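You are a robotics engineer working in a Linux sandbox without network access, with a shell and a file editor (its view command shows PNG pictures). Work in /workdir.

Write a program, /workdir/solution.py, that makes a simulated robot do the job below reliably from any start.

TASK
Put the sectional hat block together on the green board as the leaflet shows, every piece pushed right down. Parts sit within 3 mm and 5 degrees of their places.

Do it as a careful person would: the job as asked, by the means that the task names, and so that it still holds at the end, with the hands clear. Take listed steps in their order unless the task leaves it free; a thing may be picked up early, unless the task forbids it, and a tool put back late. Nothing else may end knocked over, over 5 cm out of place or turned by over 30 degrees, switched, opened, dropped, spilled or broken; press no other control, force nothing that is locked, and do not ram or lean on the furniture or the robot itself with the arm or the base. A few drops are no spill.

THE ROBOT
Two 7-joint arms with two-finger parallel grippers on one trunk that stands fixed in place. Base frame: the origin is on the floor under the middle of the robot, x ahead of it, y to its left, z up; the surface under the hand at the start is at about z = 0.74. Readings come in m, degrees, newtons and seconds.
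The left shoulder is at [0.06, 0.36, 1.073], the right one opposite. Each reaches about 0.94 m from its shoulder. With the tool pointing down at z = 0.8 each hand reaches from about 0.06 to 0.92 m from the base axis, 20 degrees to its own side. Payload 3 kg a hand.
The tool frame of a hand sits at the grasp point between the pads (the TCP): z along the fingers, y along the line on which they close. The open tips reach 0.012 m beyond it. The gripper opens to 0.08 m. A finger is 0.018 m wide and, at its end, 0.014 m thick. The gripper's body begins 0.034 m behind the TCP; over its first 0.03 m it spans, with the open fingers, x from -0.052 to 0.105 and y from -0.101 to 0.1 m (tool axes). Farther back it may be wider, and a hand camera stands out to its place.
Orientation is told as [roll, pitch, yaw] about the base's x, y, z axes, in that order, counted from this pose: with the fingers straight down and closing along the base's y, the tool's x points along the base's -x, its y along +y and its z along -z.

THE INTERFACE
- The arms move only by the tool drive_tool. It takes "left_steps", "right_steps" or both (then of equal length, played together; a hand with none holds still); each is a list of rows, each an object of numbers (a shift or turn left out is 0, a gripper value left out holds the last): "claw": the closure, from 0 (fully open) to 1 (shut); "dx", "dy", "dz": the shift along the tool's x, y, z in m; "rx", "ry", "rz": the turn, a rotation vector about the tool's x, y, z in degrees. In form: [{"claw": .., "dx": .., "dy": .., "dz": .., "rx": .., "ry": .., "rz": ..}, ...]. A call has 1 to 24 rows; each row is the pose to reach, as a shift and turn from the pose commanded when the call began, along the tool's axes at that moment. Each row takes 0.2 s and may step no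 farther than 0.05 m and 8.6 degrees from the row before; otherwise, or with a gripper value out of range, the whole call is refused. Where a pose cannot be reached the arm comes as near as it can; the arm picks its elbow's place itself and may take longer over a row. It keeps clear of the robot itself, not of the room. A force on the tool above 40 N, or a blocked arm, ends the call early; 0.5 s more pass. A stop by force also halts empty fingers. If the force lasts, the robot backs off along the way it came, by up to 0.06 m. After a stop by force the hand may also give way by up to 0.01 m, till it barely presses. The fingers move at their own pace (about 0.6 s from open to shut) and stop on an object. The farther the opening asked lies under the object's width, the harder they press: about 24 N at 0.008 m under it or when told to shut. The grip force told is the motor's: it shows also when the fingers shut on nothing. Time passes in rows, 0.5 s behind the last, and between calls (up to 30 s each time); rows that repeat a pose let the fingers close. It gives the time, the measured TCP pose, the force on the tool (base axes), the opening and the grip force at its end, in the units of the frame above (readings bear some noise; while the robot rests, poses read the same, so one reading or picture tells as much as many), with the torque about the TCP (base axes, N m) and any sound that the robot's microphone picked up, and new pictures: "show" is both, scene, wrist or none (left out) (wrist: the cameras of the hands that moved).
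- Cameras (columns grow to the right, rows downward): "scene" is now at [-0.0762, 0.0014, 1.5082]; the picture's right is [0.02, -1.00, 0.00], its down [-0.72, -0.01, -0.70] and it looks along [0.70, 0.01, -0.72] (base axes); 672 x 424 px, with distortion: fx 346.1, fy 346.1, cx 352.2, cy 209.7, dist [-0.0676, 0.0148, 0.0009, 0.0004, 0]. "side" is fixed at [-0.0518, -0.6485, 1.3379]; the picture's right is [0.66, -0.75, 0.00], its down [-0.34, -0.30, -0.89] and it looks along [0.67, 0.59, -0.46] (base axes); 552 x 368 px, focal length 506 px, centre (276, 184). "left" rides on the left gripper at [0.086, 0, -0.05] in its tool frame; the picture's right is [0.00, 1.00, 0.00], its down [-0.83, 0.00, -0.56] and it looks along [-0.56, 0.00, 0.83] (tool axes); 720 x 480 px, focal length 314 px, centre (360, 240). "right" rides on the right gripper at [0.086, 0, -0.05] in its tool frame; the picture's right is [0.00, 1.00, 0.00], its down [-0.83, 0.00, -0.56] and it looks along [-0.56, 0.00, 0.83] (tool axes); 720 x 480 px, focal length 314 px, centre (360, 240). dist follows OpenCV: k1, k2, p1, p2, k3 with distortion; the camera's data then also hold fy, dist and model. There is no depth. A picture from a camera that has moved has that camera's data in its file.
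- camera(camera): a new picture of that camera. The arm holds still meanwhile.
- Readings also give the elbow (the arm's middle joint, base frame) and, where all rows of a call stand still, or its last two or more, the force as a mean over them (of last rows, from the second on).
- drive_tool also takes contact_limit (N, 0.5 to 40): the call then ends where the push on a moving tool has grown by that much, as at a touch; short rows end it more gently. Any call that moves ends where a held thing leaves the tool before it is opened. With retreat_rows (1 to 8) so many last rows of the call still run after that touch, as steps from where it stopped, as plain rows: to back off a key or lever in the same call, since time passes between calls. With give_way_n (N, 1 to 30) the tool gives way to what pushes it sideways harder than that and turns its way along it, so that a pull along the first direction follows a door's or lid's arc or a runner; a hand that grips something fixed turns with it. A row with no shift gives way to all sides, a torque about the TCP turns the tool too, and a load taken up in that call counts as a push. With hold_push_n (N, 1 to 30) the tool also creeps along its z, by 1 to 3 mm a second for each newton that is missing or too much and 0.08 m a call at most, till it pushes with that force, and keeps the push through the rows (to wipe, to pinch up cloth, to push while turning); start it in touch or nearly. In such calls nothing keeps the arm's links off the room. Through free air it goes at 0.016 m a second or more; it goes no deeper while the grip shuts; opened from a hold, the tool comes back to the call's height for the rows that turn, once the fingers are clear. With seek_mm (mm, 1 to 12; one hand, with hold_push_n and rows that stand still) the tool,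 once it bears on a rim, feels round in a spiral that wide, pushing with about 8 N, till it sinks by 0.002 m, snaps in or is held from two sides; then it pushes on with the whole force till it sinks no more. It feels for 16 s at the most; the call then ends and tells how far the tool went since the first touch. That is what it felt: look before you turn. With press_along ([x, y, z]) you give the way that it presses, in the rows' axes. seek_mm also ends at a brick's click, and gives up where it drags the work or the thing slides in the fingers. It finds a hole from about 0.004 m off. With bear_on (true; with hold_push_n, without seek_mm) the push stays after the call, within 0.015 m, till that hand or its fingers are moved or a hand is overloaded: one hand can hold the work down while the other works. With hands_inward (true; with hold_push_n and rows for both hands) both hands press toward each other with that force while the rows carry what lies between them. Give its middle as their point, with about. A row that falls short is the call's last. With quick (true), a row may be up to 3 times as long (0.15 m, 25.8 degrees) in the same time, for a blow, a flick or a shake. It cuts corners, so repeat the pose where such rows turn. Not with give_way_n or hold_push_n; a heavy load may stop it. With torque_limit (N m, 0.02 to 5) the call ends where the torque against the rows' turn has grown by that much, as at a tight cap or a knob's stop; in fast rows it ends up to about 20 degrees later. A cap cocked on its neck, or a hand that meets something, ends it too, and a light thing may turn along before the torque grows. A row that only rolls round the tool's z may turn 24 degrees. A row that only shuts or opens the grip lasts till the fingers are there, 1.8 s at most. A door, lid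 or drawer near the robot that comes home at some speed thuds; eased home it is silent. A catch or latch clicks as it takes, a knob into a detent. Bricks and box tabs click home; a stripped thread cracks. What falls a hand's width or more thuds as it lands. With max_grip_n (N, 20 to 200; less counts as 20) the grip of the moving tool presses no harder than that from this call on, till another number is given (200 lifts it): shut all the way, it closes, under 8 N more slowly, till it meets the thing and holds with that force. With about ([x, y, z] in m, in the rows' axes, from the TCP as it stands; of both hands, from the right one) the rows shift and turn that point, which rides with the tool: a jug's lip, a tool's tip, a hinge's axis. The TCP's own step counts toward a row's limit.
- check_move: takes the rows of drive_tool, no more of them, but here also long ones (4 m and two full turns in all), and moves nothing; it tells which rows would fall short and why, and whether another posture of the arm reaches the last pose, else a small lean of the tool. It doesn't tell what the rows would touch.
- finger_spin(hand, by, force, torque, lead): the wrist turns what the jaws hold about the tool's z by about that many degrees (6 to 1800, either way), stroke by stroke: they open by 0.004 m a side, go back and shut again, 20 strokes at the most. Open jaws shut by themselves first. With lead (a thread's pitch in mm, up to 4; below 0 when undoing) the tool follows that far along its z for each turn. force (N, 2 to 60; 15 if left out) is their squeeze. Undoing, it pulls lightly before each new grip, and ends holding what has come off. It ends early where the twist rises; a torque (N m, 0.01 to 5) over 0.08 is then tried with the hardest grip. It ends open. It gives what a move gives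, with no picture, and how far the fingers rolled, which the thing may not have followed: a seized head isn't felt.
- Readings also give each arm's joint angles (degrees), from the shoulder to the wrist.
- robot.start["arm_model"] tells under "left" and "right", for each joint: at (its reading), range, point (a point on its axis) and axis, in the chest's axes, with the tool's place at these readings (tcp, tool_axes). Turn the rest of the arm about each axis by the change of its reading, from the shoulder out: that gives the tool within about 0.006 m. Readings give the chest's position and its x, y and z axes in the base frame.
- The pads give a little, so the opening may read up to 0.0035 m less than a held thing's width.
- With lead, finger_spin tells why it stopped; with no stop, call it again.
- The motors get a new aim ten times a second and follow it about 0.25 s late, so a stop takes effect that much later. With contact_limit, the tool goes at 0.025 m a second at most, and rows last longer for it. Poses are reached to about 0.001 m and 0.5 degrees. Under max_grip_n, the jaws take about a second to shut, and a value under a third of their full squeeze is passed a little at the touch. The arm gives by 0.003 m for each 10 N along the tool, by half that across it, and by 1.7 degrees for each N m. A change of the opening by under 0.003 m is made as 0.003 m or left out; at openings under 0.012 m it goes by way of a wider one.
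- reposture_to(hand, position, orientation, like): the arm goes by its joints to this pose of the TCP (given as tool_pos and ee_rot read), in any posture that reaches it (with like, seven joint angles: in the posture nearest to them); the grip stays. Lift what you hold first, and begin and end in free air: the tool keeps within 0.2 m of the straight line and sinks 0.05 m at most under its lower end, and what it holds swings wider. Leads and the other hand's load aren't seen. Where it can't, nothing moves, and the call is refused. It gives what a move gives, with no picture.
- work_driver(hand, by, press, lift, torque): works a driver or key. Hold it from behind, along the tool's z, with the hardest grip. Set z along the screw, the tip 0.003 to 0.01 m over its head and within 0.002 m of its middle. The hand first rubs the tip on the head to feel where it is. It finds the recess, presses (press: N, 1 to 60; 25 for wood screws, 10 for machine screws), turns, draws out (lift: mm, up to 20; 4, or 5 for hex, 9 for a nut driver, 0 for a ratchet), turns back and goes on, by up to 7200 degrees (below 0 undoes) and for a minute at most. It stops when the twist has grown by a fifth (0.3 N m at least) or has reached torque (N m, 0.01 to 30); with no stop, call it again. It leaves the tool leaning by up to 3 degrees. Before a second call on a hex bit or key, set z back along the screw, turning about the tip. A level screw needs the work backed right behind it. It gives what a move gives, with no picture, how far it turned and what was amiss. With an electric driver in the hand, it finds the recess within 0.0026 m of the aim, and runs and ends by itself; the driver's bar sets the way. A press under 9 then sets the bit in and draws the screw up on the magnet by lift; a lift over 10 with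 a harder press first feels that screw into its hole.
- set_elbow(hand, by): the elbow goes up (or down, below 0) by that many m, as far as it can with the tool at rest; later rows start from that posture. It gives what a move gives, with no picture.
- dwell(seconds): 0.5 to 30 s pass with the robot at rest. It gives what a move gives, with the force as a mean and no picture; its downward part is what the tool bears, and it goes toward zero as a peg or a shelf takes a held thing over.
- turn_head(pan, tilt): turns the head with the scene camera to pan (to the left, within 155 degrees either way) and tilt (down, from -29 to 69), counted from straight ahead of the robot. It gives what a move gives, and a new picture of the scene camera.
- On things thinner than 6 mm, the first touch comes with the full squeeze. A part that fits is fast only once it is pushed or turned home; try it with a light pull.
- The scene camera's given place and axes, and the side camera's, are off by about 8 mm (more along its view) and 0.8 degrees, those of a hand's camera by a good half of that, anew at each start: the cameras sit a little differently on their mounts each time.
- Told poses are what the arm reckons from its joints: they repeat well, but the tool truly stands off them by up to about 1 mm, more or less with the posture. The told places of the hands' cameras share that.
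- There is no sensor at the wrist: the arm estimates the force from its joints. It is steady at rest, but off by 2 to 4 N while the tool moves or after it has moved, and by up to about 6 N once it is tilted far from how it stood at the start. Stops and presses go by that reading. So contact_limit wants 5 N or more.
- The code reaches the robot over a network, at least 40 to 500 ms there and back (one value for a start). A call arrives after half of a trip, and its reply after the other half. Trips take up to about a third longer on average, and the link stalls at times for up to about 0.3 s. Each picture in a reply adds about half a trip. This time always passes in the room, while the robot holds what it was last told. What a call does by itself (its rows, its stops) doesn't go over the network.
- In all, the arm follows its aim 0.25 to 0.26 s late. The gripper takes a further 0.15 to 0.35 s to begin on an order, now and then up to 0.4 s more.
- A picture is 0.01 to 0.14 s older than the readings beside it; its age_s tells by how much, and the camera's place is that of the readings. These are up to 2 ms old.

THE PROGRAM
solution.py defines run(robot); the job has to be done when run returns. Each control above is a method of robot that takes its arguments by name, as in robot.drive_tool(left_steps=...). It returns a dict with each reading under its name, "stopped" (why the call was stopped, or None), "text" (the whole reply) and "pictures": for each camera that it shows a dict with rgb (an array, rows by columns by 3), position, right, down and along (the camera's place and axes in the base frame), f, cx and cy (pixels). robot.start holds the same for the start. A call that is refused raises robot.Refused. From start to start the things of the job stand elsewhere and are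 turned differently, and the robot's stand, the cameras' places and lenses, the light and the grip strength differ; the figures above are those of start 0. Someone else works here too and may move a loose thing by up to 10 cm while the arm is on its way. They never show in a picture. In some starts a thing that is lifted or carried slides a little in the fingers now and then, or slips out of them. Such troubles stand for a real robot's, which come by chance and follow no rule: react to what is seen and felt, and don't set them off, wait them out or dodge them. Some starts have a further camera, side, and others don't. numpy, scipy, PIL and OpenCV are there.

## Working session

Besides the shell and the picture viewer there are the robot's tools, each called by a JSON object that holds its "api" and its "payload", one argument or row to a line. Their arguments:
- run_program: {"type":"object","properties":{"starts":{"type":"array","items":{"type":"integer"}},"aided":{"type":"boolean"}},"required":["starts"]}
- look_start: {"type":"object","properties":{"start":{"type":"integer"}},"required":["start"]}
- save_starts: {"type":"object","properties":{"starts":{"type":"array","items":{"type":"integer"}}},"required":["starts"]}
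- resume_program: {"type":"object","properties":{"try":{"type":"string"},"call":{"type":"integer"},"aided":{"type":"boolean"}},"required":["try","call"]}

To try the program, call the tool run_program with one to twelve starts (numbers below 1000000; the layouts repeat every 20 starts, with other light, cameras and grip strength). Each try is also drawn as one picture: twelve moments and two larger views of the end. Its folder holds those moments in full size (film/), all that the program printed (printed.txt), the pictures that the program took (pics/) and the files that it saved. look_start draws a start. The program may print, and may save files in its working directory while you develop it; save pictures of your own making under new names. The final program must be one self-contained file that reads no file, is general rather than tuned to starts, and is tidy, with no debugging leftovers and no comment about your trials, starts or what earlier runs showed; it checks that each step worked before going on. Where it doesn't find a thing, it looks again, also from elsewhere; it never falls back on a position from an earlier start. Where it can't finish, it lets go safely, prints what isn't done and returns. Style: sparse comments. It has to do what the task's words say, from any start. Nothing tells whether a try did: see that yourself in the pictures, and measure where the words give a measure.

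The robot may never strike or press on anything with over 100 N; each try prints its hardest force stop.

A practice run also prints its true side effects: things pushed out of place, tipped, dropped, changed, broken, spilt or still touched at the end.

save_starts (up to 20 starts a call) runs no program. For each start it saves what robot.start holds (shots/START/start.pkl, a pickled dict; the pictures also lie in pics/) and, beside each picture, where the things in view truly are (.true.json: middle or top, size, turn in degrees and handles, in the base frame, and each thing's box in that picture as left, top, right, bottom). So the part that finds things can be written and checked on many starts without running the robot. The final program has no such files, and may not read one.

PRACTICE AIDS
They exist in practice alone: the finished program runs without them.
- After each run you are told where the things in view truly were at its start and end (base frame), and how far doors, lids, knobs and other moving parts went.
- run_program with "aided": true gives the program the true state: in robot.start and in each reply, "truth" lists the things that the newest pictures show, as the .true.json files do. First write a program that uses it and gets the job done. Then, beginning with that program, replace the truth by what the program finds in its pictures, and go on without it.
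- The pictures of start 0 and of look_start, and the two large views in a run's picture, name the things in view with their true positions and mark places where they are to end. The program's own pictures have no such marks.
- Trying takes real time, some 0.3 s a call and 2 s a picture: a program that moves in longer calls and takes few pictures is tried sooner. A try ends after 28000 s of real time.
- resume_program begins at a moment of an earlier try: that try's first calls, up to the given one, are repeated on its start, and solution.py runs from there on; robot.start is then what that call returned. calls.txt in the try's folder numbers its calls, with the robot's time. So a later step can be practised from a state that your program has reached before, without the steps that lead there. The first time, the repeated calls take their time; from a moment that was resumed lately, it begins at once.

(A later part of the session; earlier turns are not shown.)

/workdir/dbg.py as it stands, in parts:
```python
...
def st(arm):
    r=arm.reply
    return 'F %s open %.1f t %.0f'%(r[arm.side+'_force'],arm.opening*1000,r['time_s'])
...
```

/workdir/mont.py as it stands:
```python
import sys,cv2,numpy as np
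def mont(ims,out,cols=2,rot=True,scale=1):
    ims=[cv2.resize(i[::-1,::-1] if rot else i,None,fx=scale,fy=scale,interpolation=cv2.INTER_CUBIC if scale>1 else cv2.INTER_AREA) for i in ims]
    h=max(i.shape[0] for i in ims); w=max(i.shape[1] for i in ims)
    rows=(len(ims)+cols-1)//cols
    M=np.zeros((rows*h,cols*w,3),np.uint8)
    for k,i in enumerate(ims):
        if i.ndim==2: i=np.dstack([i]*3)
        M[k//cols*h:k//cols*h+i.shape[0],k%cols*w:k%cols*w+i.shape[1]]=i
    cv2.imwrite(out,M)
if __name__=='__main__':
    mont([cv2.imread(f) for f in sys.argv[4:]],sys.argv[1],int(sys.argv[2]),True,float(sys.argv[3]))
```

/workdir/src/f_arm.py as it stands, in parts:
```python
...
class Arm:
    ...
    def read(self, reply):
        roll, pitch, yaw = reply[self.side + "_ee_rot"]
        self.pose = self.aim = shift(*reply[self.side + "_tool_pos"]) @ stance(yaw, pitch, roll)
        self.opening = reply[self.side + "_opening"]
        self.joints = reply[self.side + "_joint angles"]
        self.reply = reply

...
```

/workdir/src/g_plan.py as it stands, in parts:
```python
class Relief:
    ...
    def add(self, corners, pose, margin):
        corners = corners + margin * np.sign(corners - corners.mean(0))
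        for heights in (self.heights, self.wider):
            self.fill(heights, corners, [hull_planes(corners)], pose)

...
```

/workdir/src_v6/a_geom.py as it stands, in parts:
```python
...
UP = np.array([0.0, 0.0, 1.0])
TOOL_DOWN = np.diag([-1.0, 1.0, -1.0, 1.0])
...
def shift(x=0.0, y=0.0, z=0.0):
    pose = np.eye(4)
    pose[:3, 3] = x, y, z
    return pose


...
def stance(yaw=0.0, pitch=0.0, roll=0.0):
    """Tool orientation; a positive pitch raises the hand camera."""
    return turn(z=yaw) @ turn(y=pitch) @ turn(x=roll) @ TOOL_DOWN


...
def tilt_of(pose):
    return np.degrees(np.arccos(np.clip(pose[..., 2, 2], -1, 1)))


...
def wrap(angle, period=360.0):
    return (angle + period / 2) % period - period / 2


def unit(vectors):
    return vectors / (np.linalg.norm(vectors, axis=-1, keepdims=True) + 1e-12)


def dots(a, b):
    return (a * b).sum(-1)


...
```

```bash
cd /workdir && cat > t62.py <<'EOF'
exec(open('dev.py').read())
import re
D=[]
for d in sorted(glob.glob('runs/02[3-9]_*')+glob.glob('runs/03[0-9]_*')+glob.glob('runs/04[0-38]_*')):
    try: L=open(d+'/joints.txt').read().split('\n')
    except: continue
    for l in L:
        m=re.match(r'(\d+) drive (.) (\[.*?\]) (\[.*?\]) (\[.*?\]) el (\[.*\])',l)
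        if m: D.append((d[5:],int(m[1]),1 if m[2]=='l' else -1,*map(json.loads,m.groups()[2:])))
sg=np.array([d[2] for d in D]);J=np.array([d[5] for d in D]);E=np.array([d[6] for d in D])/1e3
T=np.array([shift(*np.array(d[3])/1e3)@stance(d[4][2],d[4][1],d[4][0]) for d in D])
S=np.c_[np.full(len(D),.06),.36*sg,np.full(len(D),1.073)]
axis=T[:,:3,2];wrist=T[:,:3,3]-.207*axis;back=S-wrist
def spin_of(v): return wrap(np.degrees(np.arctan2(dots(v,T[:,:3,1]),dots(v,T[:,:3,0])))+45*sg)
toward=unit(back-dots(back,axis)[:,None]*axis);old=spin_of(toward)
b=back-.088*toward;st=np.linalg.norm(b,axis=1);u=b/st[:,None];up=unit(UP-u*u[:,2:])
ang=np.arccos(np.clip((st**2+.3928**2-.3266**2)/(2*st*.3928),-1,1))+np.radians(12)
fore=u*np.cos(ang)[:,None]+up*np.sin(ang)[:,None]
new=spin_of(fore);j6=np.degrees(np.arccos(dots(fore,-axis)))
side=np.abs(dots(E-S,np.cross(UP,unit(b*[1,1,0]))));tilt=tilt_of(T@TOOL_DOWN)
ok=(side<.04)&(J[:,5]>10)&(np.abs(J[:,2])<40)
print(len(D),ok.sum())
for name,v in (('old',old),('new',new)):
  for lo,hi in ((0,10),(10,30),(30,90)):
    k=ok&(tilt>=lo)&(tilt<hi);best=min((np.median(np.abs(wrap(J[k,6]+45-a*v[k]*sg[k]))),a) for a in (1,-1));e=np.abs(wrap(J[k,6]+45-best[1]*v[k]*sg[k]))
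    print(name,lo,hi,k.sum(),best[1],np.percentile(e,[50,90,99]).round(1))
print('j6',np.percentile(J[ok,5]-j6[ok],[1,10,50,90,99]).round(1))
for lo in range(100,180,10):
    k=(np.abs(new)>=lo)&(np.abs(new)<lo+10)&(j6>10);print(lo,k.sum(),'swing',np.percentile(side[k],[50,90]).round(2) if k.any() else '', 'tilt',np.percentile(tilt[k],[10,50,90]).round() if k.any() else '')
for lo in (0,5,10,15,20,30):
    k=(j6>=lo)&(j6<lo+5);print('j6',lo,k.sum(),'flipped',(J[k,5]<0).mean().round(2),'twist',(np.abs(J[k,2])>55).mean().round(2))
for i,d in enumerate(D):
    if d[0]=='048_start130' and d[1] in(223,226,227,275,276,284,329): print(d[1],old[i].round(),new[i].round(),j6[i].round(),J[i])
EOF
python t62.py
```

```text
18978 12601
old 0 10 9341 1 [ 4.1  8.5 12.9]
old 10 30 3117 1 [11.6 20.6 25.9]
old 30 90 143 1 [46.5 63.4 72. ]
new 0 10 9341 1 [ 3.8  7.8 11. ]
new 10 30 3117 1 [ 3.8 10.4 19.7]
new 30 90 143 1 [16.  21.2 25.2]
j6 [-3.  -0.7  0.1  1.   2.6]
100 1726 swing [0.04 0.06] tilt [ 0.  0. 12.]
110 860 swing [0.04 0.06] tilt [ 0.  0. 20.]
120 615 swing [0.03 0.06] tilt [ 0.  6. 24.]
130 82 swing [0.05 0.13] tilt [ 0. 18. 47.]
140 65 swing [0.06 0.12] tilt [18. 21. 45.]
150 49 swing [0.21 0.21] tilt [21. 45. 45.]
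160 86 swing [0.13 0.16] tilt [18. 42. 45.]
170 33 swing [0.09 0.16] tilt [24. 40. 45.]
j6 0 60 flipped 0.05 twist 0.0
j6 5 274 flipped 0.13 twist 0.03
j6 10 373 flipped 0.1 twist 0.01
j6 15 589 flipped 0.01 twist 0.01
j6 20 1088 flipped 0.01 twist 0.01
j6 30 1804 flipped 0.0 twist 0.0
223 -38.0 -40.0 38.0 [  2  24   4 132  -6  37  -3]
226 68.0 153.0 26.0 [ -17    3   48  157   83   21 -172]
227 137.0 -111.0 51.0 [ -35  -99  112  162  161   94 -203]
275 37.0 4.0 38.0 [ 35  26  22 124 -51  45 -48]
276 53.0 129.0 63.0 [-32  58  43 135 -94 -31  -1]
284 -52.0 -128.0 63.0 [  48   15  -20  145  109   63 -156]
329 30.0 -26.0 46.0 [ 19  16  16 135  64  43 -57]
```

```bash
cd /workdir && cat >> t62.py <<'EOF'
print('----')
un=old+wrap(new-old);seen=set()
for i,d in enumerate(D):
    if (abs(un[i])>140 or abs(un[i]-old[i])>90):
        key=(d[2],round(old[i]/25),round(un[i]/25),round(J[i,5]/30),round(side[i]/.1))
        if key in seen: continue
        seen.add(key);print(d[0][:3]+d[0][9:],d[1],'lr'[d[2]<0],d[3],d[4],'old %.0f new %.0f j6 %.0f sw %.2f'%(old[i],un[i],j6[i],side[i]),J[i,[2,4,5,6]])
EOF
python t62.py | sed -n '/----/,$p' | cut -c1-130 | awk 'NR%2==0' | head -45
```

```text
02312 79 l [632, 391, 790] [0, -18, 16] old 61 new 147 j6 4 sw 0.04 [-12  15   0   4]
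02314 80 l [547, 282, 794] [0, -18, 20] old 82 new 191 j6 10 sw 0.05 [-26  -7  -4  42]
02315 304 r [421, -17, 857] [-1, -39, 90] old 25 new 117 j6 33 sw 0.21 [ 58 -42  -5 -36]
0232 81 l [589, 60, 795] [0, -18, 21] old 104 new 142 j6 21 sw 0.06 [-23  -6  15  63]
0252 83 l [590, 60, 790] [0, -18, 20] old 103 new 142 j6 20 sw 0.04 [-18 -15  15  69]
0260 82 l [638, 377, 790] [0, -18, 25] old 74 new 141 j6 8 sw 0.06 [-19  16   3  16]
02618 98 l [432, 354, 790] [0, -6, 24] old 72 new 168 j6 3 sw 0.01 [ -8 -31   1  51]
02618 105 l [431, 354, 776] [0, -6, 24] old 72 new 210 j6 4 sw 0.00 [-11 -32  -2  52]
02618 126 l [693, 63, 822] [25, -22, -84] old -13 new -152 j6 8 sw 0.03 [ 10   1  -6 -59]
02618 526 l [397, 26, 863] [46, 4, 175] old -128 new -218 j6 42 sw 0.22 [  59 -163  -13  -11]
02618 537 l [398, 26, 863] [46, 4, 175] old -128 new -218 j6 41 sw 0.12 [ 23 -88 -32 -81]
02618 539 l [387, 216, 960] [32, 2, -127] old -63 new -174 j6 8 sw 0.02 [ 163 -142  -14   26]
0263 155 l [579, 229, 868] [19, -10, -169] old -116 new -143 j6 41 sw 0.01 [  14   27   40 -179]
0263 286 l [388, 92, 932] [48, 18, -179] old -133 new -236 j6 42 sw 0.25 [  77 -144   -3  -43]
0263 289 l [380, 222, 961] [32, 12, -120] old -49 new 66 j6 10 sw 0.04 [155 -85  10 -34]
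0267 80 l [494, 49, 862] [29, 4, -99] old -7 new 88 j6 19 sw 0.05 [-44 -57   2  -6]
0267 595 r [449, -20, 857] [-44, -4, 176] old 116 new 200 j6 39 sw 0.15 [  33 -114  -25  -46]
0267 604 l [374, 64, 925] [45, -4, 176] old -118 new -190 j6 42 sw 0.32 [  84  120  115 -207]
0267 612 r [449, -91, 928] [-45, -4, 176] old 117 new 187 j6 42 sw 0.12 [  41 -130  -33  -29]
0268 203 l [343, 300, 784] [0, 0, -44] old 13 new -167 j6 0 sw 0.02 [ -2  23   1 -49]
02841 236 r [622, -506, 920] [0, -18, -107] old -142 new -161 j6 48 sw 0.06 [-41  -4  45 100]
02841 240 r [621, -505, 845] [0, -18, -107] old -144 new -166 j6 40 sw 0.05 [-26  -9  37 106]
02859 428 r [457, -235, 870] [-23, 2, 104] old 39 new -120 j6 11 sw 0.03 [-68  -4 -11 -80]
02959 491 l [398, 90, 955] [45, 0, -180] old -117 new -189 j6 41 sw 0.09 [ -53   66   24 -208]
02959 495 l [397, 55, 920] [45, 0, 180] old -117 new -199 j6 39 sw 0.16 [ -84   61    6 -209]
03059 687 r [450, 54, 802] [-20, -14, 132] old 48 new 148 j6 13 sw 0.10 [ 27 -33  -2 -66]
03059 700 r [392, -15, 855] [-45, 8, 173] old 116 new 233 j6 42 sw 0.14 [  39  -32  -33 -126]
032111 392 l [479, -11, 825] [15, -22, -100] old -19 new -137 j6 14 sw 0.12 [ 31 -70  -1  -6]
032112 101 r [533, -281, 912] [0, -25, 0] old -57 new -169 j6 5 sw 0.01 [  3 -47   1  49]
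032117 456 r [397, -92, 954] [-45, 0, -180] old 118 new 189 j6 41 sw 0.11 [ -58   63   22 -208]
032117 460 r [397, -55, 919] [-45, 0, 180] old 117 new 199 j6 39 sw 0.16 [ -84   60    5 -208]
040121 300 r [621, -506, 846] [0, -18, -107] old -144 new -166 j6 40 sw 0.03 [-16 -17  38 111]
040123 356 l [460, 21, 894] [0, 56, 178] old -59 new 33 j6 48 sw 0.02 [ -21 -111   36  -32]
040124 456 r [358, -179, 792] [14, 1, -5] old -70 new 34 j6 13 sw 0.01 [ 33  72   5 -31]
040124 568 r [336, -31, 806] [28, -15, 26] old -42 new 73 j6 31 sw 0.15 [ 49 -13 -17   9]
040126 320 r [644, 59, 907] [-32, 0, 180] old 110 new 144 j6 38 sw 0.11 [  45   -3   29 -153]
043131 322 r [691, -255, 897] [-4, -30, -1] old -63 new -140 j6 10 sw 0.06 [-28   4   2  14]
043131 329 r [690, -263, 774] [-4, -30, -1] old -66 new -196 j6 15 sw 0.06 [-17   5 -11  14]
043132 610 r [562, 15, 897] [0, -40, 2] old -97 new -183 j6 25 sw 0.15 [126   6  -1  47]
043132 659 l [637, 31, 905] [32, 11, -174] old -114 new -173 j6 23 sw 0.13 [  49  -12   10 -150]
043135 132 l [500, 72, 776] [0, -18, -65] old 5 new -92 j6 10 sw 0.05 [ 22  20  -2 -56]
043135 585 r [389, -18, 860] [-45, 0, 180] old 120 new 214 j6 40 sw 0.22 [  74   23  -12 -183]
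048130 227 r [364, -44, 836] [-46, 16, -179] old 137 new 249 j6 51 sw 0.32 [ 112  161   94 -203]
048130 319 l [388, -4, 834] [0, 19, 150] old -112 new 1 j6 7 sw 0.02 [ -23  -27   -2 -135]
048130 364 l [413, 20, 872] [47, 12, 176] old -133 new -231 j6 42 sw 0.23 [-108    9  -16 -185]
```

```bash
cd /workdir && ls && cat strip.py && cat build.sh && wc -l src/*
```

```text
aid.py
build.sh
cal0.pkl
dbg.py
dev.py
e1.py
e2.py
e3.py
e4.py
e5.py
e6.py
e7.py
e8.py
e9.py
ed.py
exp1.py
final_v1.py
g.sh
inject.py
joints.txt
log.txt
mkres.py
mont.py
old
pics
res.py
runs
shots
show.py
solution.py
src
src_v1
src_v2
src_v3
src_v4
src_v5
src_v6
start0
strip.py
t19.py
t20.py
t21.py
t30.py
t31.py
t32.py
t33.py
t34.py
t40.py
t41.py
t42.py
t43.py
t50.py
t51.py
t52.py
t53.py
t54.py
t55.py
t56.py
t57.py
t58.py
t60.py
t61.py
t62.py
t_board.py
t_p2.py
t_plan.py
tmp
# strip.py : src -> solution.py without any debugging call
import ast,glob,re,builtins
s=''.join(open(f).read() for f in sorted(glob.glob('/workdir/src/*.py')))
drop=set()
for n in ast.walk(ast.parse(s)):
    if isinstance(n,ast.Expr) and isinstance(n.value,ast.Call):
        f=n.value.func;name=f.id if isinstance(f,ast.Name) else getattr(f,'attr','')
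        if name in('log','found','check_held','check_seated','describe'): drop|=set(range(n.lineno-1,n.end_lineno))
s='\n'.join(l for i,l in enumerate(s.split('\n')) if i not in drop)
s=re.sub(r'\n{4,}','\n\n\n',s)
s=re.sub(r'(?<=[^\n])\n\n(?=(class|def) )','\n\n\n',s)
s=s.replace('degrees.\n\n\ndef','degrees.\n\ndef')
t=ast.parse(s);open('/workdir/solution.py','w').write(s)
names=[n for n in ast.walk(t) if isinstance(n,ast.Name)]
loads={n.id for n in names if isinstance(n.ctx,ast.Load)};stores={n.id for n in names if isinstance(n.ctx,ast.Store)}
defs={n.name for n in ast.walk(t) if isinstance(n,(ast.FunctionDef,ast.ClassDef))}
args={n.arg for n in ast.walk(t) if isinstance(n,ast.arg)}|{n.name for n in ast.walk(t) if isinstance(n,ast.ExceptHandler)}
imps={(a.asname or a.name) for n in ast.walk(t) if isinstance(n,(ast.Import,ast.ImportFrom)) for a in n.names}
attrs={n.attr for n in ast.walk(t) if isinstance(n,ast.Attribute) and isinstance(n.ctx,ast.Load)}
print('undefined',loads-stores-defs-args-imps-set(dir(builtins)))
print('unused',{n for n in (stores|defs|imps)-loads-attrs if n not in('_','run','__init__')},{n.attr for n in ast.walk(t) if isinstance(n,ast.Attribute) and isinstance(n.ctx,ast.Store)}-attrs)
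for f in ast.walk(t):
    if isinstance(f,ast.FunctionDef):
        N=[n for n in ast.walk(f) if isinstance(n,ast.Name)]
        u=({n.id for n in N if isinstance(n.ctx,ast.Store)}|{a.arg for a in f.args.args})-{n.id for n in N if isinstance(n.ctx,ast.Load)}-{'_','self'}
        if u: print('unused in',f.name,u)
print(len(s.split('\n')),'lines; longest',max(map(len,s.split('\n'))))
#!/bin/bash
# ./build.sh extra...  -> solution.py
cat src/*.py dbg.py "$@" > solution.py && python -c "import ast;ast.parse(open('solution.py').read())"
  140 src/a_geom.py
   48 src/aa_hand.py
  215 src/b_shapes.py
  125 src/c_view.py
  132 src/d_fit.py
  135 src/e_find.py
  249 src/f_arm.py
  253 src/g_plan.py
  558 src/h_job.py
 1855 total
```

```bash
cd /workdir && cp -r src src_v7 && python strip.py && cp solution.py final_v2.py && sed -n 1,420p solution.py
```

```text
undefined set()
unused set() set()
1831 lines; longest 137
"""Builds the sectional hat block on its board with two arms and their hand cameras."""
from collections import Counter, namedtuple
from contextlib import suppress
from itertools import permutations, product

import cv2
import numpy as np
from scipy.ndimage import gaussian_filter1d
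from scipy.optimize import least_squares
from scipy.spatial import ConvexHull
from scipy.spatial.transform import Rotation

TABLE_Z = 0.74
BOARD_HEIGHT = 0.018
CROWN_AXES = (0.074, 0.088)
BRIM_AXES = (0.117, 0.131)
CROWN_HEIGHT = 0.075
BRIM_HEIGHT = 0.024
SLOT_FLOOR = 0.005
FLAT = (0.006, 0.006, 0.0004, 0.1, 0.1, 5)
NUDGED = (0.003, 0.003, 0.002, 2, 2, 3)
FREE = (0.005, 0.005, 0.005, 5, 5, 5)
SEATED = (0.002, 0.002, 0.0003, 0.1, 0.1, 2)
UP = np.array([0.0, 0.0, 1.0])
TOOL_DOWN = np.diag([-1.0, 1.0, -1.0, 1.0])


# Rigid poses are 4 x 4 matrices; lengths are in m and angles in degrees.

def shift(x=0.0, y=0.0, z=0.0):
    pose = np.eye(4)
    pose[:3, 3] = x, y, z
    return pose


def moved(poses, offsets):
    """Poses shifted along the base's axes."""
    offsets = np.asarray(offsets)
    steps = np.zeros((*offsets.shape[:-1], 4, 4))
    steps[..., :3, 3] = offsets
    return poses + steps


def turn(x=0.0, y=0.0, z=0.0):
    pose = np.eye(4)
    pose[:3, :3] = Rotation.from_rotvec([x, y, z], degrees=True).as_matrix()
    return pose


def twist(six):
    return shift(*six[:3]) @ turn(*six[3:])


def untwist(pose):
    return np.r_[pose[:3, 3], Rotation.from_matrix(pose[:3, :3]).as_rotvec(degrees=True)]


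def inverse(pose):
    return np.linalg.inv(pose)


def stance(yaw=0.0, pitch=0.0, roll=0.0):
    """Tool orientation; a positive pitch raises the hand camera."""
    return turn(z=yaw) @ turn(y=pitch) @ turn(x=roll) @ TOOL_DOWN


def leaning(yaw, x, y):
    """Tool orientation as a yaw and then a lean about the base's level axes."""
    return turn(x, y) @ stance(yaw)


def apply(pose, points):
    origin = pose[..., None, :3, 3] if pose.ndim > 2 else pose[:3, 3]
    return np.asarray(points) @ pose[..., :3, :3].swapaxes(-1, -2) + origin


def flat_pose(x, y, z, yaw):
    return shift(x, y, z) @ turn(z=yaw)


def yaw_of(pose):
    return np.degrees(np.arctan2(pose[1, 0] - pose[0, 1], pose[0, 0] + pose[1, 1]))


def tilt_of(pose):
    return np.degrees(np.arccos(np.clip(pose[..., 2, 2], -1, 1)))


def is_near(pose, other, within, degrees):
    error = untwist(inverse(pose) @ other)
    return np.linalg.norm(error[:3]) < within and np.linalg.norm(error[3:]) < degrees


def polyline(stops, count):
    """Points along straight legs, about count of them in all, that include every stop but the first."""
    stops = np.array(stops, float)
    lengths = np.linalg.norm(np.diff(stops, axis=0), axis=1)
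    step = max(lengths.sum() / (count - len(lengths)), 0.004)
    return [point for a, b, length in zip(stops, stops[1:], lengths)
            for point in np.linspace(a, b, int(length / step) + 2)[1:]]


def poses_along(stops, step):
    """Tool poses through stops of position, yaw and lean, with a soft beginning and end."""
    legs = np.diff(stops, axis=0)
    rows = np.maximum(np.linalg.norm(legs[:, :3], axis=1) / step, np.linalg.norm(legs[:, 3:], axis=1) / 7)
    rows = np.r_[0, np.cumsum(rows + 1e-9)]
    count = int(rows[-1]) + 1
    marks = np.r_[0.4, np.arange(1, count), count - 0.4, count] if count > 2 else np.arange(count) + 1.0
    columns = [np.interp(marks * rows[-1] / count, rows, column) for column in np.transpose(stops)]
    return [shift(*row[:3]) @ leaning(*row[3:]) for row in zip(*columns)]


def wrap(angle, period=360.0):
    return (angle + period / 2) % period - period / 2


def unit(vectors):
    return vectors / (np.linalg.norm(vectors, axis=-1, keepdims=True) + 1e-12)


def dots(a, b):
    return (a * b).sum(-1)


def box_corners(xs, ys, zs):
    return np.array(list(product(xs, ys, zs)), float)


def hull_planes(points):
    return np.unique(ConvexHull(points).equations.round(5), axis=0)


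def chords(planes, starts, directions):
    """Where lines enter and leave a convex solid, in multiples of their directions."""
    rate = directions @ planes[:, :3].T
    rate = np.where(np.abs(rate) < 1e-9, 1e-9, rate)
    cut = -(starts @ planes[:, :3].T + planes[:, 3]) / rate
    return np.where(rate < 0, cut, -np.inf).max(-1), np.where(rate > 0, cut, np.inf).min(-1)


# Boxes around the hand's body, rear housing, camera and wrist, in the tool frame.
HAND_BOXES = (((-0.028, 0.028), (-0.104, 0.104), (-0.1, -0.032)), ((-0.054, -0.028), (-0.07, 0.07), (-0.09, -0.04)),
              ((0.03, 0.107), (-0.02, 0.02), (-0.085, -0.038)), ((-0.06, 0.06), (-0.06, 0.06), (-0.25, -0.1)))
PAD = box_corners(np.linspace(-0.008, 0.008, 5), (0,), np.linspace(-0.007, 0.011, 10))


def finger_corners(opening):
    """Convex parts of both fingers."""
    parts = []
    for side in (-1, 1):
        pad = box_corners((-0.009, 0.009), side * (opening / 2 + np.array([0, 0.014])), (-0.008, 0.012))
        root = box_corners((-0.0105, 0.0105), side * (opening / 2 + np.array([0.006, 0.026])), (-0.034,))
        parts += [pad, np.vstack([pad[pad[:, 2] < 0], root])]
    return parts


def hand_outline():
    """Points on the hand, and for each how it moves along the tool's y as the fingers open."""
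    body = []
    for box in HAND_BOXES:
        spacing = 0.011 if box[2][1] > -0.05 else 0.04
        xs, ys = (np.linspace(a, b, int((b - a) / spacing) + 2) for a, b in box[:2])
        body += [box_corners(xs, ys, box[2][1:]), box_corners(box[0], ys[::2], np.linspace(*box[2], 4)[:-1])]
    finger = np.vstack([box_corners((-0.009, 0, 0.009), (0, 0.007, 0.014), (0.012,))] + [
        box_corners((-0.01, 0.01), (inner, outer), (z,))
        for inner, outer, z in ((0, 0.015, -0.002), (0.002, 0.018, -0.014), (0.004, 0.022, -0.024))])
    points = np.vstack(body + [finger, finger * [1, -1, 1]])
    spread = np.zeros(len(points))
    spread[-2 * len(finger):] = np.repeat([0.5, -0.5], len(finger))
    return points, spread[:, None] * [0, 1, 0]


HAND_POINTS, HAND_SPREAD = hand_outline()


def hand_points(opening):
    return HAND_POINTS + np.minimum(opening, 0.08)[..., None, None] * HAND_SPREAD


def hand_gap(points, opening=None):
    """How far a set of points keeps from all that the hand sweeps along its z; with an opening, the fingers count."""
    x, y, z = points[..., 0], np.abs(points[..., 1]), points[..., 2]
    gaps = [np.max([xs[0] - x, x - xs[1], y - ys[1], z - zs[1]], 0) for xs, ys, zs in HAND_BOXES]
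    if opening is not None:
        gaps.append(np.max([np.abs(x) - 0.0105, y - np.asarray(opening)[..., None] / 2 - 0.026, z - 0.012], 0))
    return np.min(gaps, (0, -1))


class Shape:
    """A kind of piece, as a stack of outlines. Its x points outward from the board's middle, and its origin lies
    under the middle of its bounding box. It may be let go up to drop above its seat; entry tells how far out
    it comes down, and the height at which it moves over the seat."""

    def __init__(self, name, rings, wood, seats, pinches, drop, entry=(0.0, 0.02), holes=(), parts=None):
        rings = np.array(rings, float)
        self.name, self.wood, self.seats, self.drop, self.entry = name, wood, seats, drop, entry
        self.radius = (rings[..., 0].max() + rings[..., 0].min()) / 2
        self.rings = rings - [self.radius, 0, 0]
        self.corners = self.rings.reshape(-1, 3)
        self.height = self.corners[:, 2].max()
        parts = [self.rings[:, part].reshape(-1, 3) for part in parts or [slice(None)]]
        self.solids = [hull_planes(part) for part in parts]
        self.volume = sum(ConvexHull(part).volume for part in parts)
        self.holes = [(x - self.radius, y) for x, y in holes]
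        self.points, self.tangents, self.faces = self.sample_edges()
        middle = self.points[np.abs(self.points[:, 1]) < 0.025]
        self.core = (middle.min(0) + middle.max(0)) / 2
        grid = box_corners(*(np.linspace(a, b, int((b - a) / 0.011) + 2) for a, b in zip(self.corners.min(0), self.corners.max(0))))
        self.skin = np.vstack([self.points[::2], grid[self.contains(grid, 1e-4)]])
        self.grasps, self.widths, self.costs = map(np.concatenate, zip(*map(self.list_grasps, pinches)))

    def turned(self, pose, rotation):
        """The pose after a turn about the piece's core."""
        return pose @ shift(*self.core) @ rotation @ shift(*-self.core)

    def contains(self, points, margin):
        return np.any([(points @ planes[:, :3].T + planes[:, 3] < margin).all(-1) for planes in self.solids], 0)

    def list_grasps(self, pinch):
        """Tool poses from all around a pinch, with the widths gripped and a cost for a small or off-centre hold."""
        tools = shift(-self.radius) @ pinch @ AROUND
        closing = tools[:, :3, 1]
        enter, leave = np.swapaxes([chords(planes - [0, 0, 0, 1e-5], apply(tools, PAD), closing[:, None])
                                    for planes in self.solids], 0, 1)
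        near, far = np.where(enter < leave, enter, 1).min(0), np.where(enter < leave, leave, -1).max(0)
        first, last = near.min(1, keepdims=True), far.max(1, keepdims=True)
        share = ((near < first + 0.003) & (far > last - 0.003) & (near < far)).mean(1)
        tools[:, :3, 3] += closing * (first + last) / 2
        lever = np.linalg.norm(np.cross((tools[:, :3, 3] - self.core) * [1, 1, 0.3], closing), axis=1)
        good = (share > 0.17) & (hand_gap(apply(inverse(tools), self.skin)) > 0.001)
        cost = 2 * (1 / share[good] - 1) ** 1.5 + (lever[good] * self.volume / 4e-6 / share[good]) ** 2
        return tools[good], (last - first)[good, 0], cost

    def sample_edges(self, spacing=0.003):
        """Points along all edges, with the edge's direction and the normals of its two faces."""
        ring, ahead = self.rings, np.roll(self.rings, -1, 1)
        walls = unit(np.cross(ahead[1:] - ring[:-1], ring[1:] - ahead[:-1]))
        cap = np.tile([0.0, 0.0, 1.0], (1, ring.shape[1], 1))
        faces = np.concatenate([-cap, walls, cap])
        groups = [(ring, ahead, faces[:-1], faces[1:]), (ring[:-1], ring[1:], walls, np.roll(walls, 1, 1))]
        samples = []
        for group in groups:
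            for a, b, first, second in zip(*(g.reshape(-1, 3) for g in group)):
                count = max(1, int(np.linalg.norm(b - a) / spacing))
                samples += [(a + (b - a) * (i + 0.5) / count, unit(b - a), first, second) for i in range(count)]
        for (x, y), t in product(self.holes, np.linspace(0, 2 * np.pi, 12, endpoint=False)):
            out = np.array([np.cos(t), np.sin(t), 0])
            samples.append(([x, y, self.height] + HOLE_RADIUS * out, np.cross(out, [0, 0, 1]), [0, 0, 1], -out))
        samples = np.array(samples, float)
        return samples[:, 0], samples[:, 1], samples[:, 2:]

    def visible(self, eye):
        """Indices of the edge points that an eye (in the piece's frame) sees, and which are on the outline."""
        facing = dots((eye - self.points)[:, None], self.faces) > 0
        outline = facing[:, 0] != facing[:, 1]
        index = np.nonzero(outline | (facing.all(1) & (dots(self.faces[:, 0], self.faces[:, 1]) < 0.55)))[0]
        if len(self.solids) > 1:
            outside = self.points[index] + 0.002 * self.faces[index].sum(1)
            index = index[~hidden(eye, outside, [(planes, np.eye(4)) for planes in self.solids])]
        return index, outline[index]


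def brim_rings(inner, outer, half_angle, bevel=0.0):
    def wall(axes, inset, side):
        end = half_angle - inset / np.mean(axes)
        points = arc(*np.subtract(axes, side * inset), end - bevel / np.mean(axes), 13)
        first, last = arc(*np.subtract(axes, side * (inset + bevel)), end, 2)
        return ([first, *points, last] if bevel else points)[::side]

    levels = [(0, bevel), (bevel, 0), (BRIM_HEIGHT - bevel, 0), (BRIM_HEIGHT, bevel)][::1 if bevel else 3]
    return [[(x, y, z) for x, y in wall(outer, inset, 1) + wall(inner, inset, -1)] for z, inset in levels]


def brim_parts(count):
    """Splits a curved outline with count points on each wall into four nearly convex parts."""
    cuts = np.linspace(0, count - 1, 5).round().astype(int)
    return [np.r_[a:b + 1, 2 * count - 1 - b:2 * count - a] for a, b in zip(cuts, cuts[1:])]


def crown_rings(axes, outline, shoulder=0.014):
    """Outlines of a cut from the crown, whose top edge is rounded; outline(a, b, z) gives one."""
    levels = [(0, 0)] + [(CROWN_HEIGHT - shoulder * (1 - np.sin(t)), shoulder * (1 - np.cos(t)))
                         for t in np.linspace(0, np.pi / 2, 5)]
    return [[(x, y, z) for x, y in outline(axes[0] - inset, axes[1] - inset, z)] for z, inset in levels]


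def arc(a, b, half_angle, count):
    return [(a * np.cos(t), b * np.sin(t)) for t in np.linspace(-half_angle, half_angle, count)]


def end_outline(a, b, _):
    return arc(a, b, np.arccos(0.03 / a), 17)


def side_outline(a, b, z):
    inner = 0.0185 + 0.006 * z / CROWN_HEIGHT
    return [(inner, -0.0229)] + arc(a, b, np.arcsin(0.0229 / b), 5) + [(inner, 0.0229)]


def slip_outline(a, b, _):
    return [(x, side * b * np.sqrt(1 - (x / a) ** 2))
            for x, side in ((0.0235, -1), (0.0295, -1), (0.0295, 1), (0.0235, 1))]


def slip_rings():
    foot, *rest = crown_rings(CROWN_AXES[::-1], slip_outline)
    return [[(x + 0.6 * (0.0265 - x), y, 0) for x, y, _ in foot], [(x, y, 0.0075) for x, y, _ in foot], *rest]


def wedge_rings():
    return [[(x, -y, z), (x, y, z), (-x, y, z), (-x, -y, z)]
            for x, y, z in ((0.0182, 0.02, 0), (0.0186, 0.0228, 0.005), (0.024, 0.0228, CROWN_HEIGHT - 0.0003))]


def pinches(axis, xs, ys, zs):
    """Tool poses that close along one of the piece's axes, on a grid given in mm."""
    closing = {"x": stance(90), "y": stance(), "z": stance(roll=90)}[axis]
    return [shift(*point / 1000) @ closing for point in box_corners(xs, ys, zs)]


def brim_pinches(a, b):
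    spots = [flat_pose(a * np.cos(t), b * np.sin(t), 0, np.degrees(np.arctan2(a * np.sin(t), b * np.cos(t))))
             for t in np.linspace(-0.5, 0.5, 11)]
    return ([spot @ pinch for spot in spots for pinch in pinches("x", [0], [0], range(16, 29, 3))]
            + [spot @ pinch for spot in spots[1::2] for pinch in pinches("z", [-9, 0, 9], [0], [12])])


AROUND = np.array([turn(z=flip) @ turn(y=angle) for flip in (0, 180) for angle in range(0, 360, 6)])
END_PINCHES = pinches("x", [59], [0], [12, 16, 20, 52, 57, 62]) + pinches("z", [40, 48, 56, 64], range(-40, 41, 10), [37.5])
SIDE_PINCHES = (pinches("x", [48], [-8, 0, 8], [18, 37, 52, 57, 62]) + pinches("y", [39, 47, 55], [0], [18, 37, 52, 60])
                + pinches("z", [32, 42, 52], [-12, 0, 12], [37.5]))
WEDGE_PINCHES = (pinches("y", [-8, 0, 8], [0], [18, 37, 57, 74, 77]) + pinches("x", [0], [-8, 0, 8], [18, 37, 57])
                 + pinches("z", [-10, 0, 10], [-12, 0, 12], [37.5]))
SLIP_PINCHES = (pinches("x", [26.5], [-55, -30, -15, 0, 15, 30, 55], [8, 37, 64, 76])
                + pinches("z", [14, 16.3, 36.7, 39], [-48, -40, -30, 0, 30, 40, 48], [37.5]))

HOLE_RADIUS = 0.006
LONG_BRIM = Shape("long brim piece", brim_rings((0.076, 0.09), BRIM_AXES, 0.774, 0.0012), "light", (0, 180),
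                  brim_pinches(0.0965, 0.1105), 0.013, (0.0, 0.02), [(0.0886, -0.0417), (0.0886, 0.0417)], brim_parts(15))
SHORT_BRIM = Shape("short brim piece", brim_rings((0.0903, 0.076), (0.131, 0.1167), 0.774), "dark", (-90, 90),
                   brim_pinches(0.1105, 0.0965), 0.013, (0.004, 0.0218), [(0.1013, -0.0363), (0.1013, 0.0363)], brim_parts(13))
END = Shape("crown end piece", crown_rings(CROWN_AXES[::-1], end_outline), "light", (90, -90), END_PINCHES, 0.006, (-0.01, 0.0195))
SIDE = Shape("crown side piece", crown_rings(CROWN_AXES, side_outline), "light", (0, 180), SIDE_PINCHES, 0.0095, (-0.003, 0.0195))
WEDGE = Shape("crown wedge", wedge_rings(), "dark", (0,), WEDGE_PINCHES, 0.016)
SLIP = Shape("sizing slip", slip_rings(), "red", (90, -90), SLIP_PINCHES, 0.014)
BOARD_CORNERS = box_corners((-0.1225, 0.1225), (-0.135, 0.135), (-BOARD_HEIGHT, 0))
LEAFLET_ORDER = (LONG_BRIM, SHORT_BRIM, END, SIDE, WEDGE, SLIP)
PEGS = [(sx * x, sy * y, height) for sx, sy in product((-1, 1), repeat=2) for x, y, height in
        ((0.0885, 0.042, 0.02), (0.0365, 0.1015, 0.02), (0.028, 0.054, 0.015), (0.048, 0, 0.015))]


class Piece:
    def __init__(self, shape, pose, seat=None):
        self.shape, self.pose, self.seat = shape, pose, seat

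    def core(self):
        return apply(self.pose, self.shape.core)

    def stands(self):
        return tilt_of(self.pose) < 3 and self.pose[2, 3] < TABLE_Z + SLOT_FLOOR + 0.002

    def rests(self):
        """Whether it stands, or lies flat on the table."""
        return self.stands() or is_near(self.pose, laid_flat(self.shape, self.pose), 0.001, 1)

    def solids(self):
        return [(planes, self.pose) for planes in self.shape.solids]


def seat_pose(board, shape, seat):
    return board @ turn(z=seat) @ shift(shape.radius)


def fits_seat(shape, seat, pose, above=0.003):
    """Whether a piece is in its seat, or up to so far above it. The wedge has play until the slips are in."""
    error = untwist(inverse(seat) @ pose)
    angle = wrap(yaw_of(inverse(seat) @ pose), 180 if shape in (WEDGE, SLIP) else 360)
    play = 0.008 if shape is WEDGE else 0.0035
    return np.hypot(*error[:2]) < play and abs(error[2]) < above and abs(angle) < 5 and tilt_of(pose) < 5


def laid_flat(shape, pose):
    """The pose in which the piece's most downward face lies on the table."""
    normals = np.vstack(shape.solids)[:, :3] @ pose[:3, :3].T
    core = shift(*apply(pose, shape.core))
    pose = core @ turn(*np.degrees(np.cross(UP, normals[normals[:, 2].argmin()]))) @ inverse(core) @ pose
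    return shift(z=TABLE_Z - apply(pose, shape.corners)[:, 2].min()) @ pose


def furniture_height(board, points):
    """The table with the two leaflets behind the board (one leans back, one forward) and the cabinet beside it."""
    ahead, aside, _ = np.moveaxis(apply(inverse(board), points), -1, 0)
    foot = 0.156 - 0.1 * np.maximum(aside - 0.15, 0)
    leaflets = np.where((aside < -0.06) & (ahead > 0.181), 1.0, 2 * (ahead - foot))
    return TABLE_Z + np.clip(leaflets, 0.115 * ((aside < -0.54) & (ahead > 0.03)), 0.27)


def edge_distance(board, points):
    """How far points are inside the working part of the table."""
    ahead, aside, _ = np.moveaxis(apply(inverse(board), points), -1, 0)
    return np.min([ahead + 0.39, aside + 0.55, 0.6 - aside], 0)


class View:
    """One picture with its camera; pose is the told one until a mount correction is put on."""

    def __init__(self, picture, mount=None, balance=1.0):
        self.rgb = (picture["rgb"] / balance).astype(np.float32)
        u, _, vt = np.linalg.svd(np.column_stack([picture[k] for k in ("right", "down", "along")]))
        self.told = shift(*picture["position"])
        self.told[:3, :3] = u @ vt
        self.pose = self.told if mount is None else self.told @ mount
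        self.focal = np.array([picture["f"], picture.get("fy", picture["f"])])
        self.centre = np.array([picture["cx"], picture["cy"]]) - 0.5
        self.radial = picture.get("dist", (0.0, 0.0))[:2]
        self.tool = None
        self.solids = []
        self.fingers = np.zeros(self.rgb.shape[:2], np.uint8)
```

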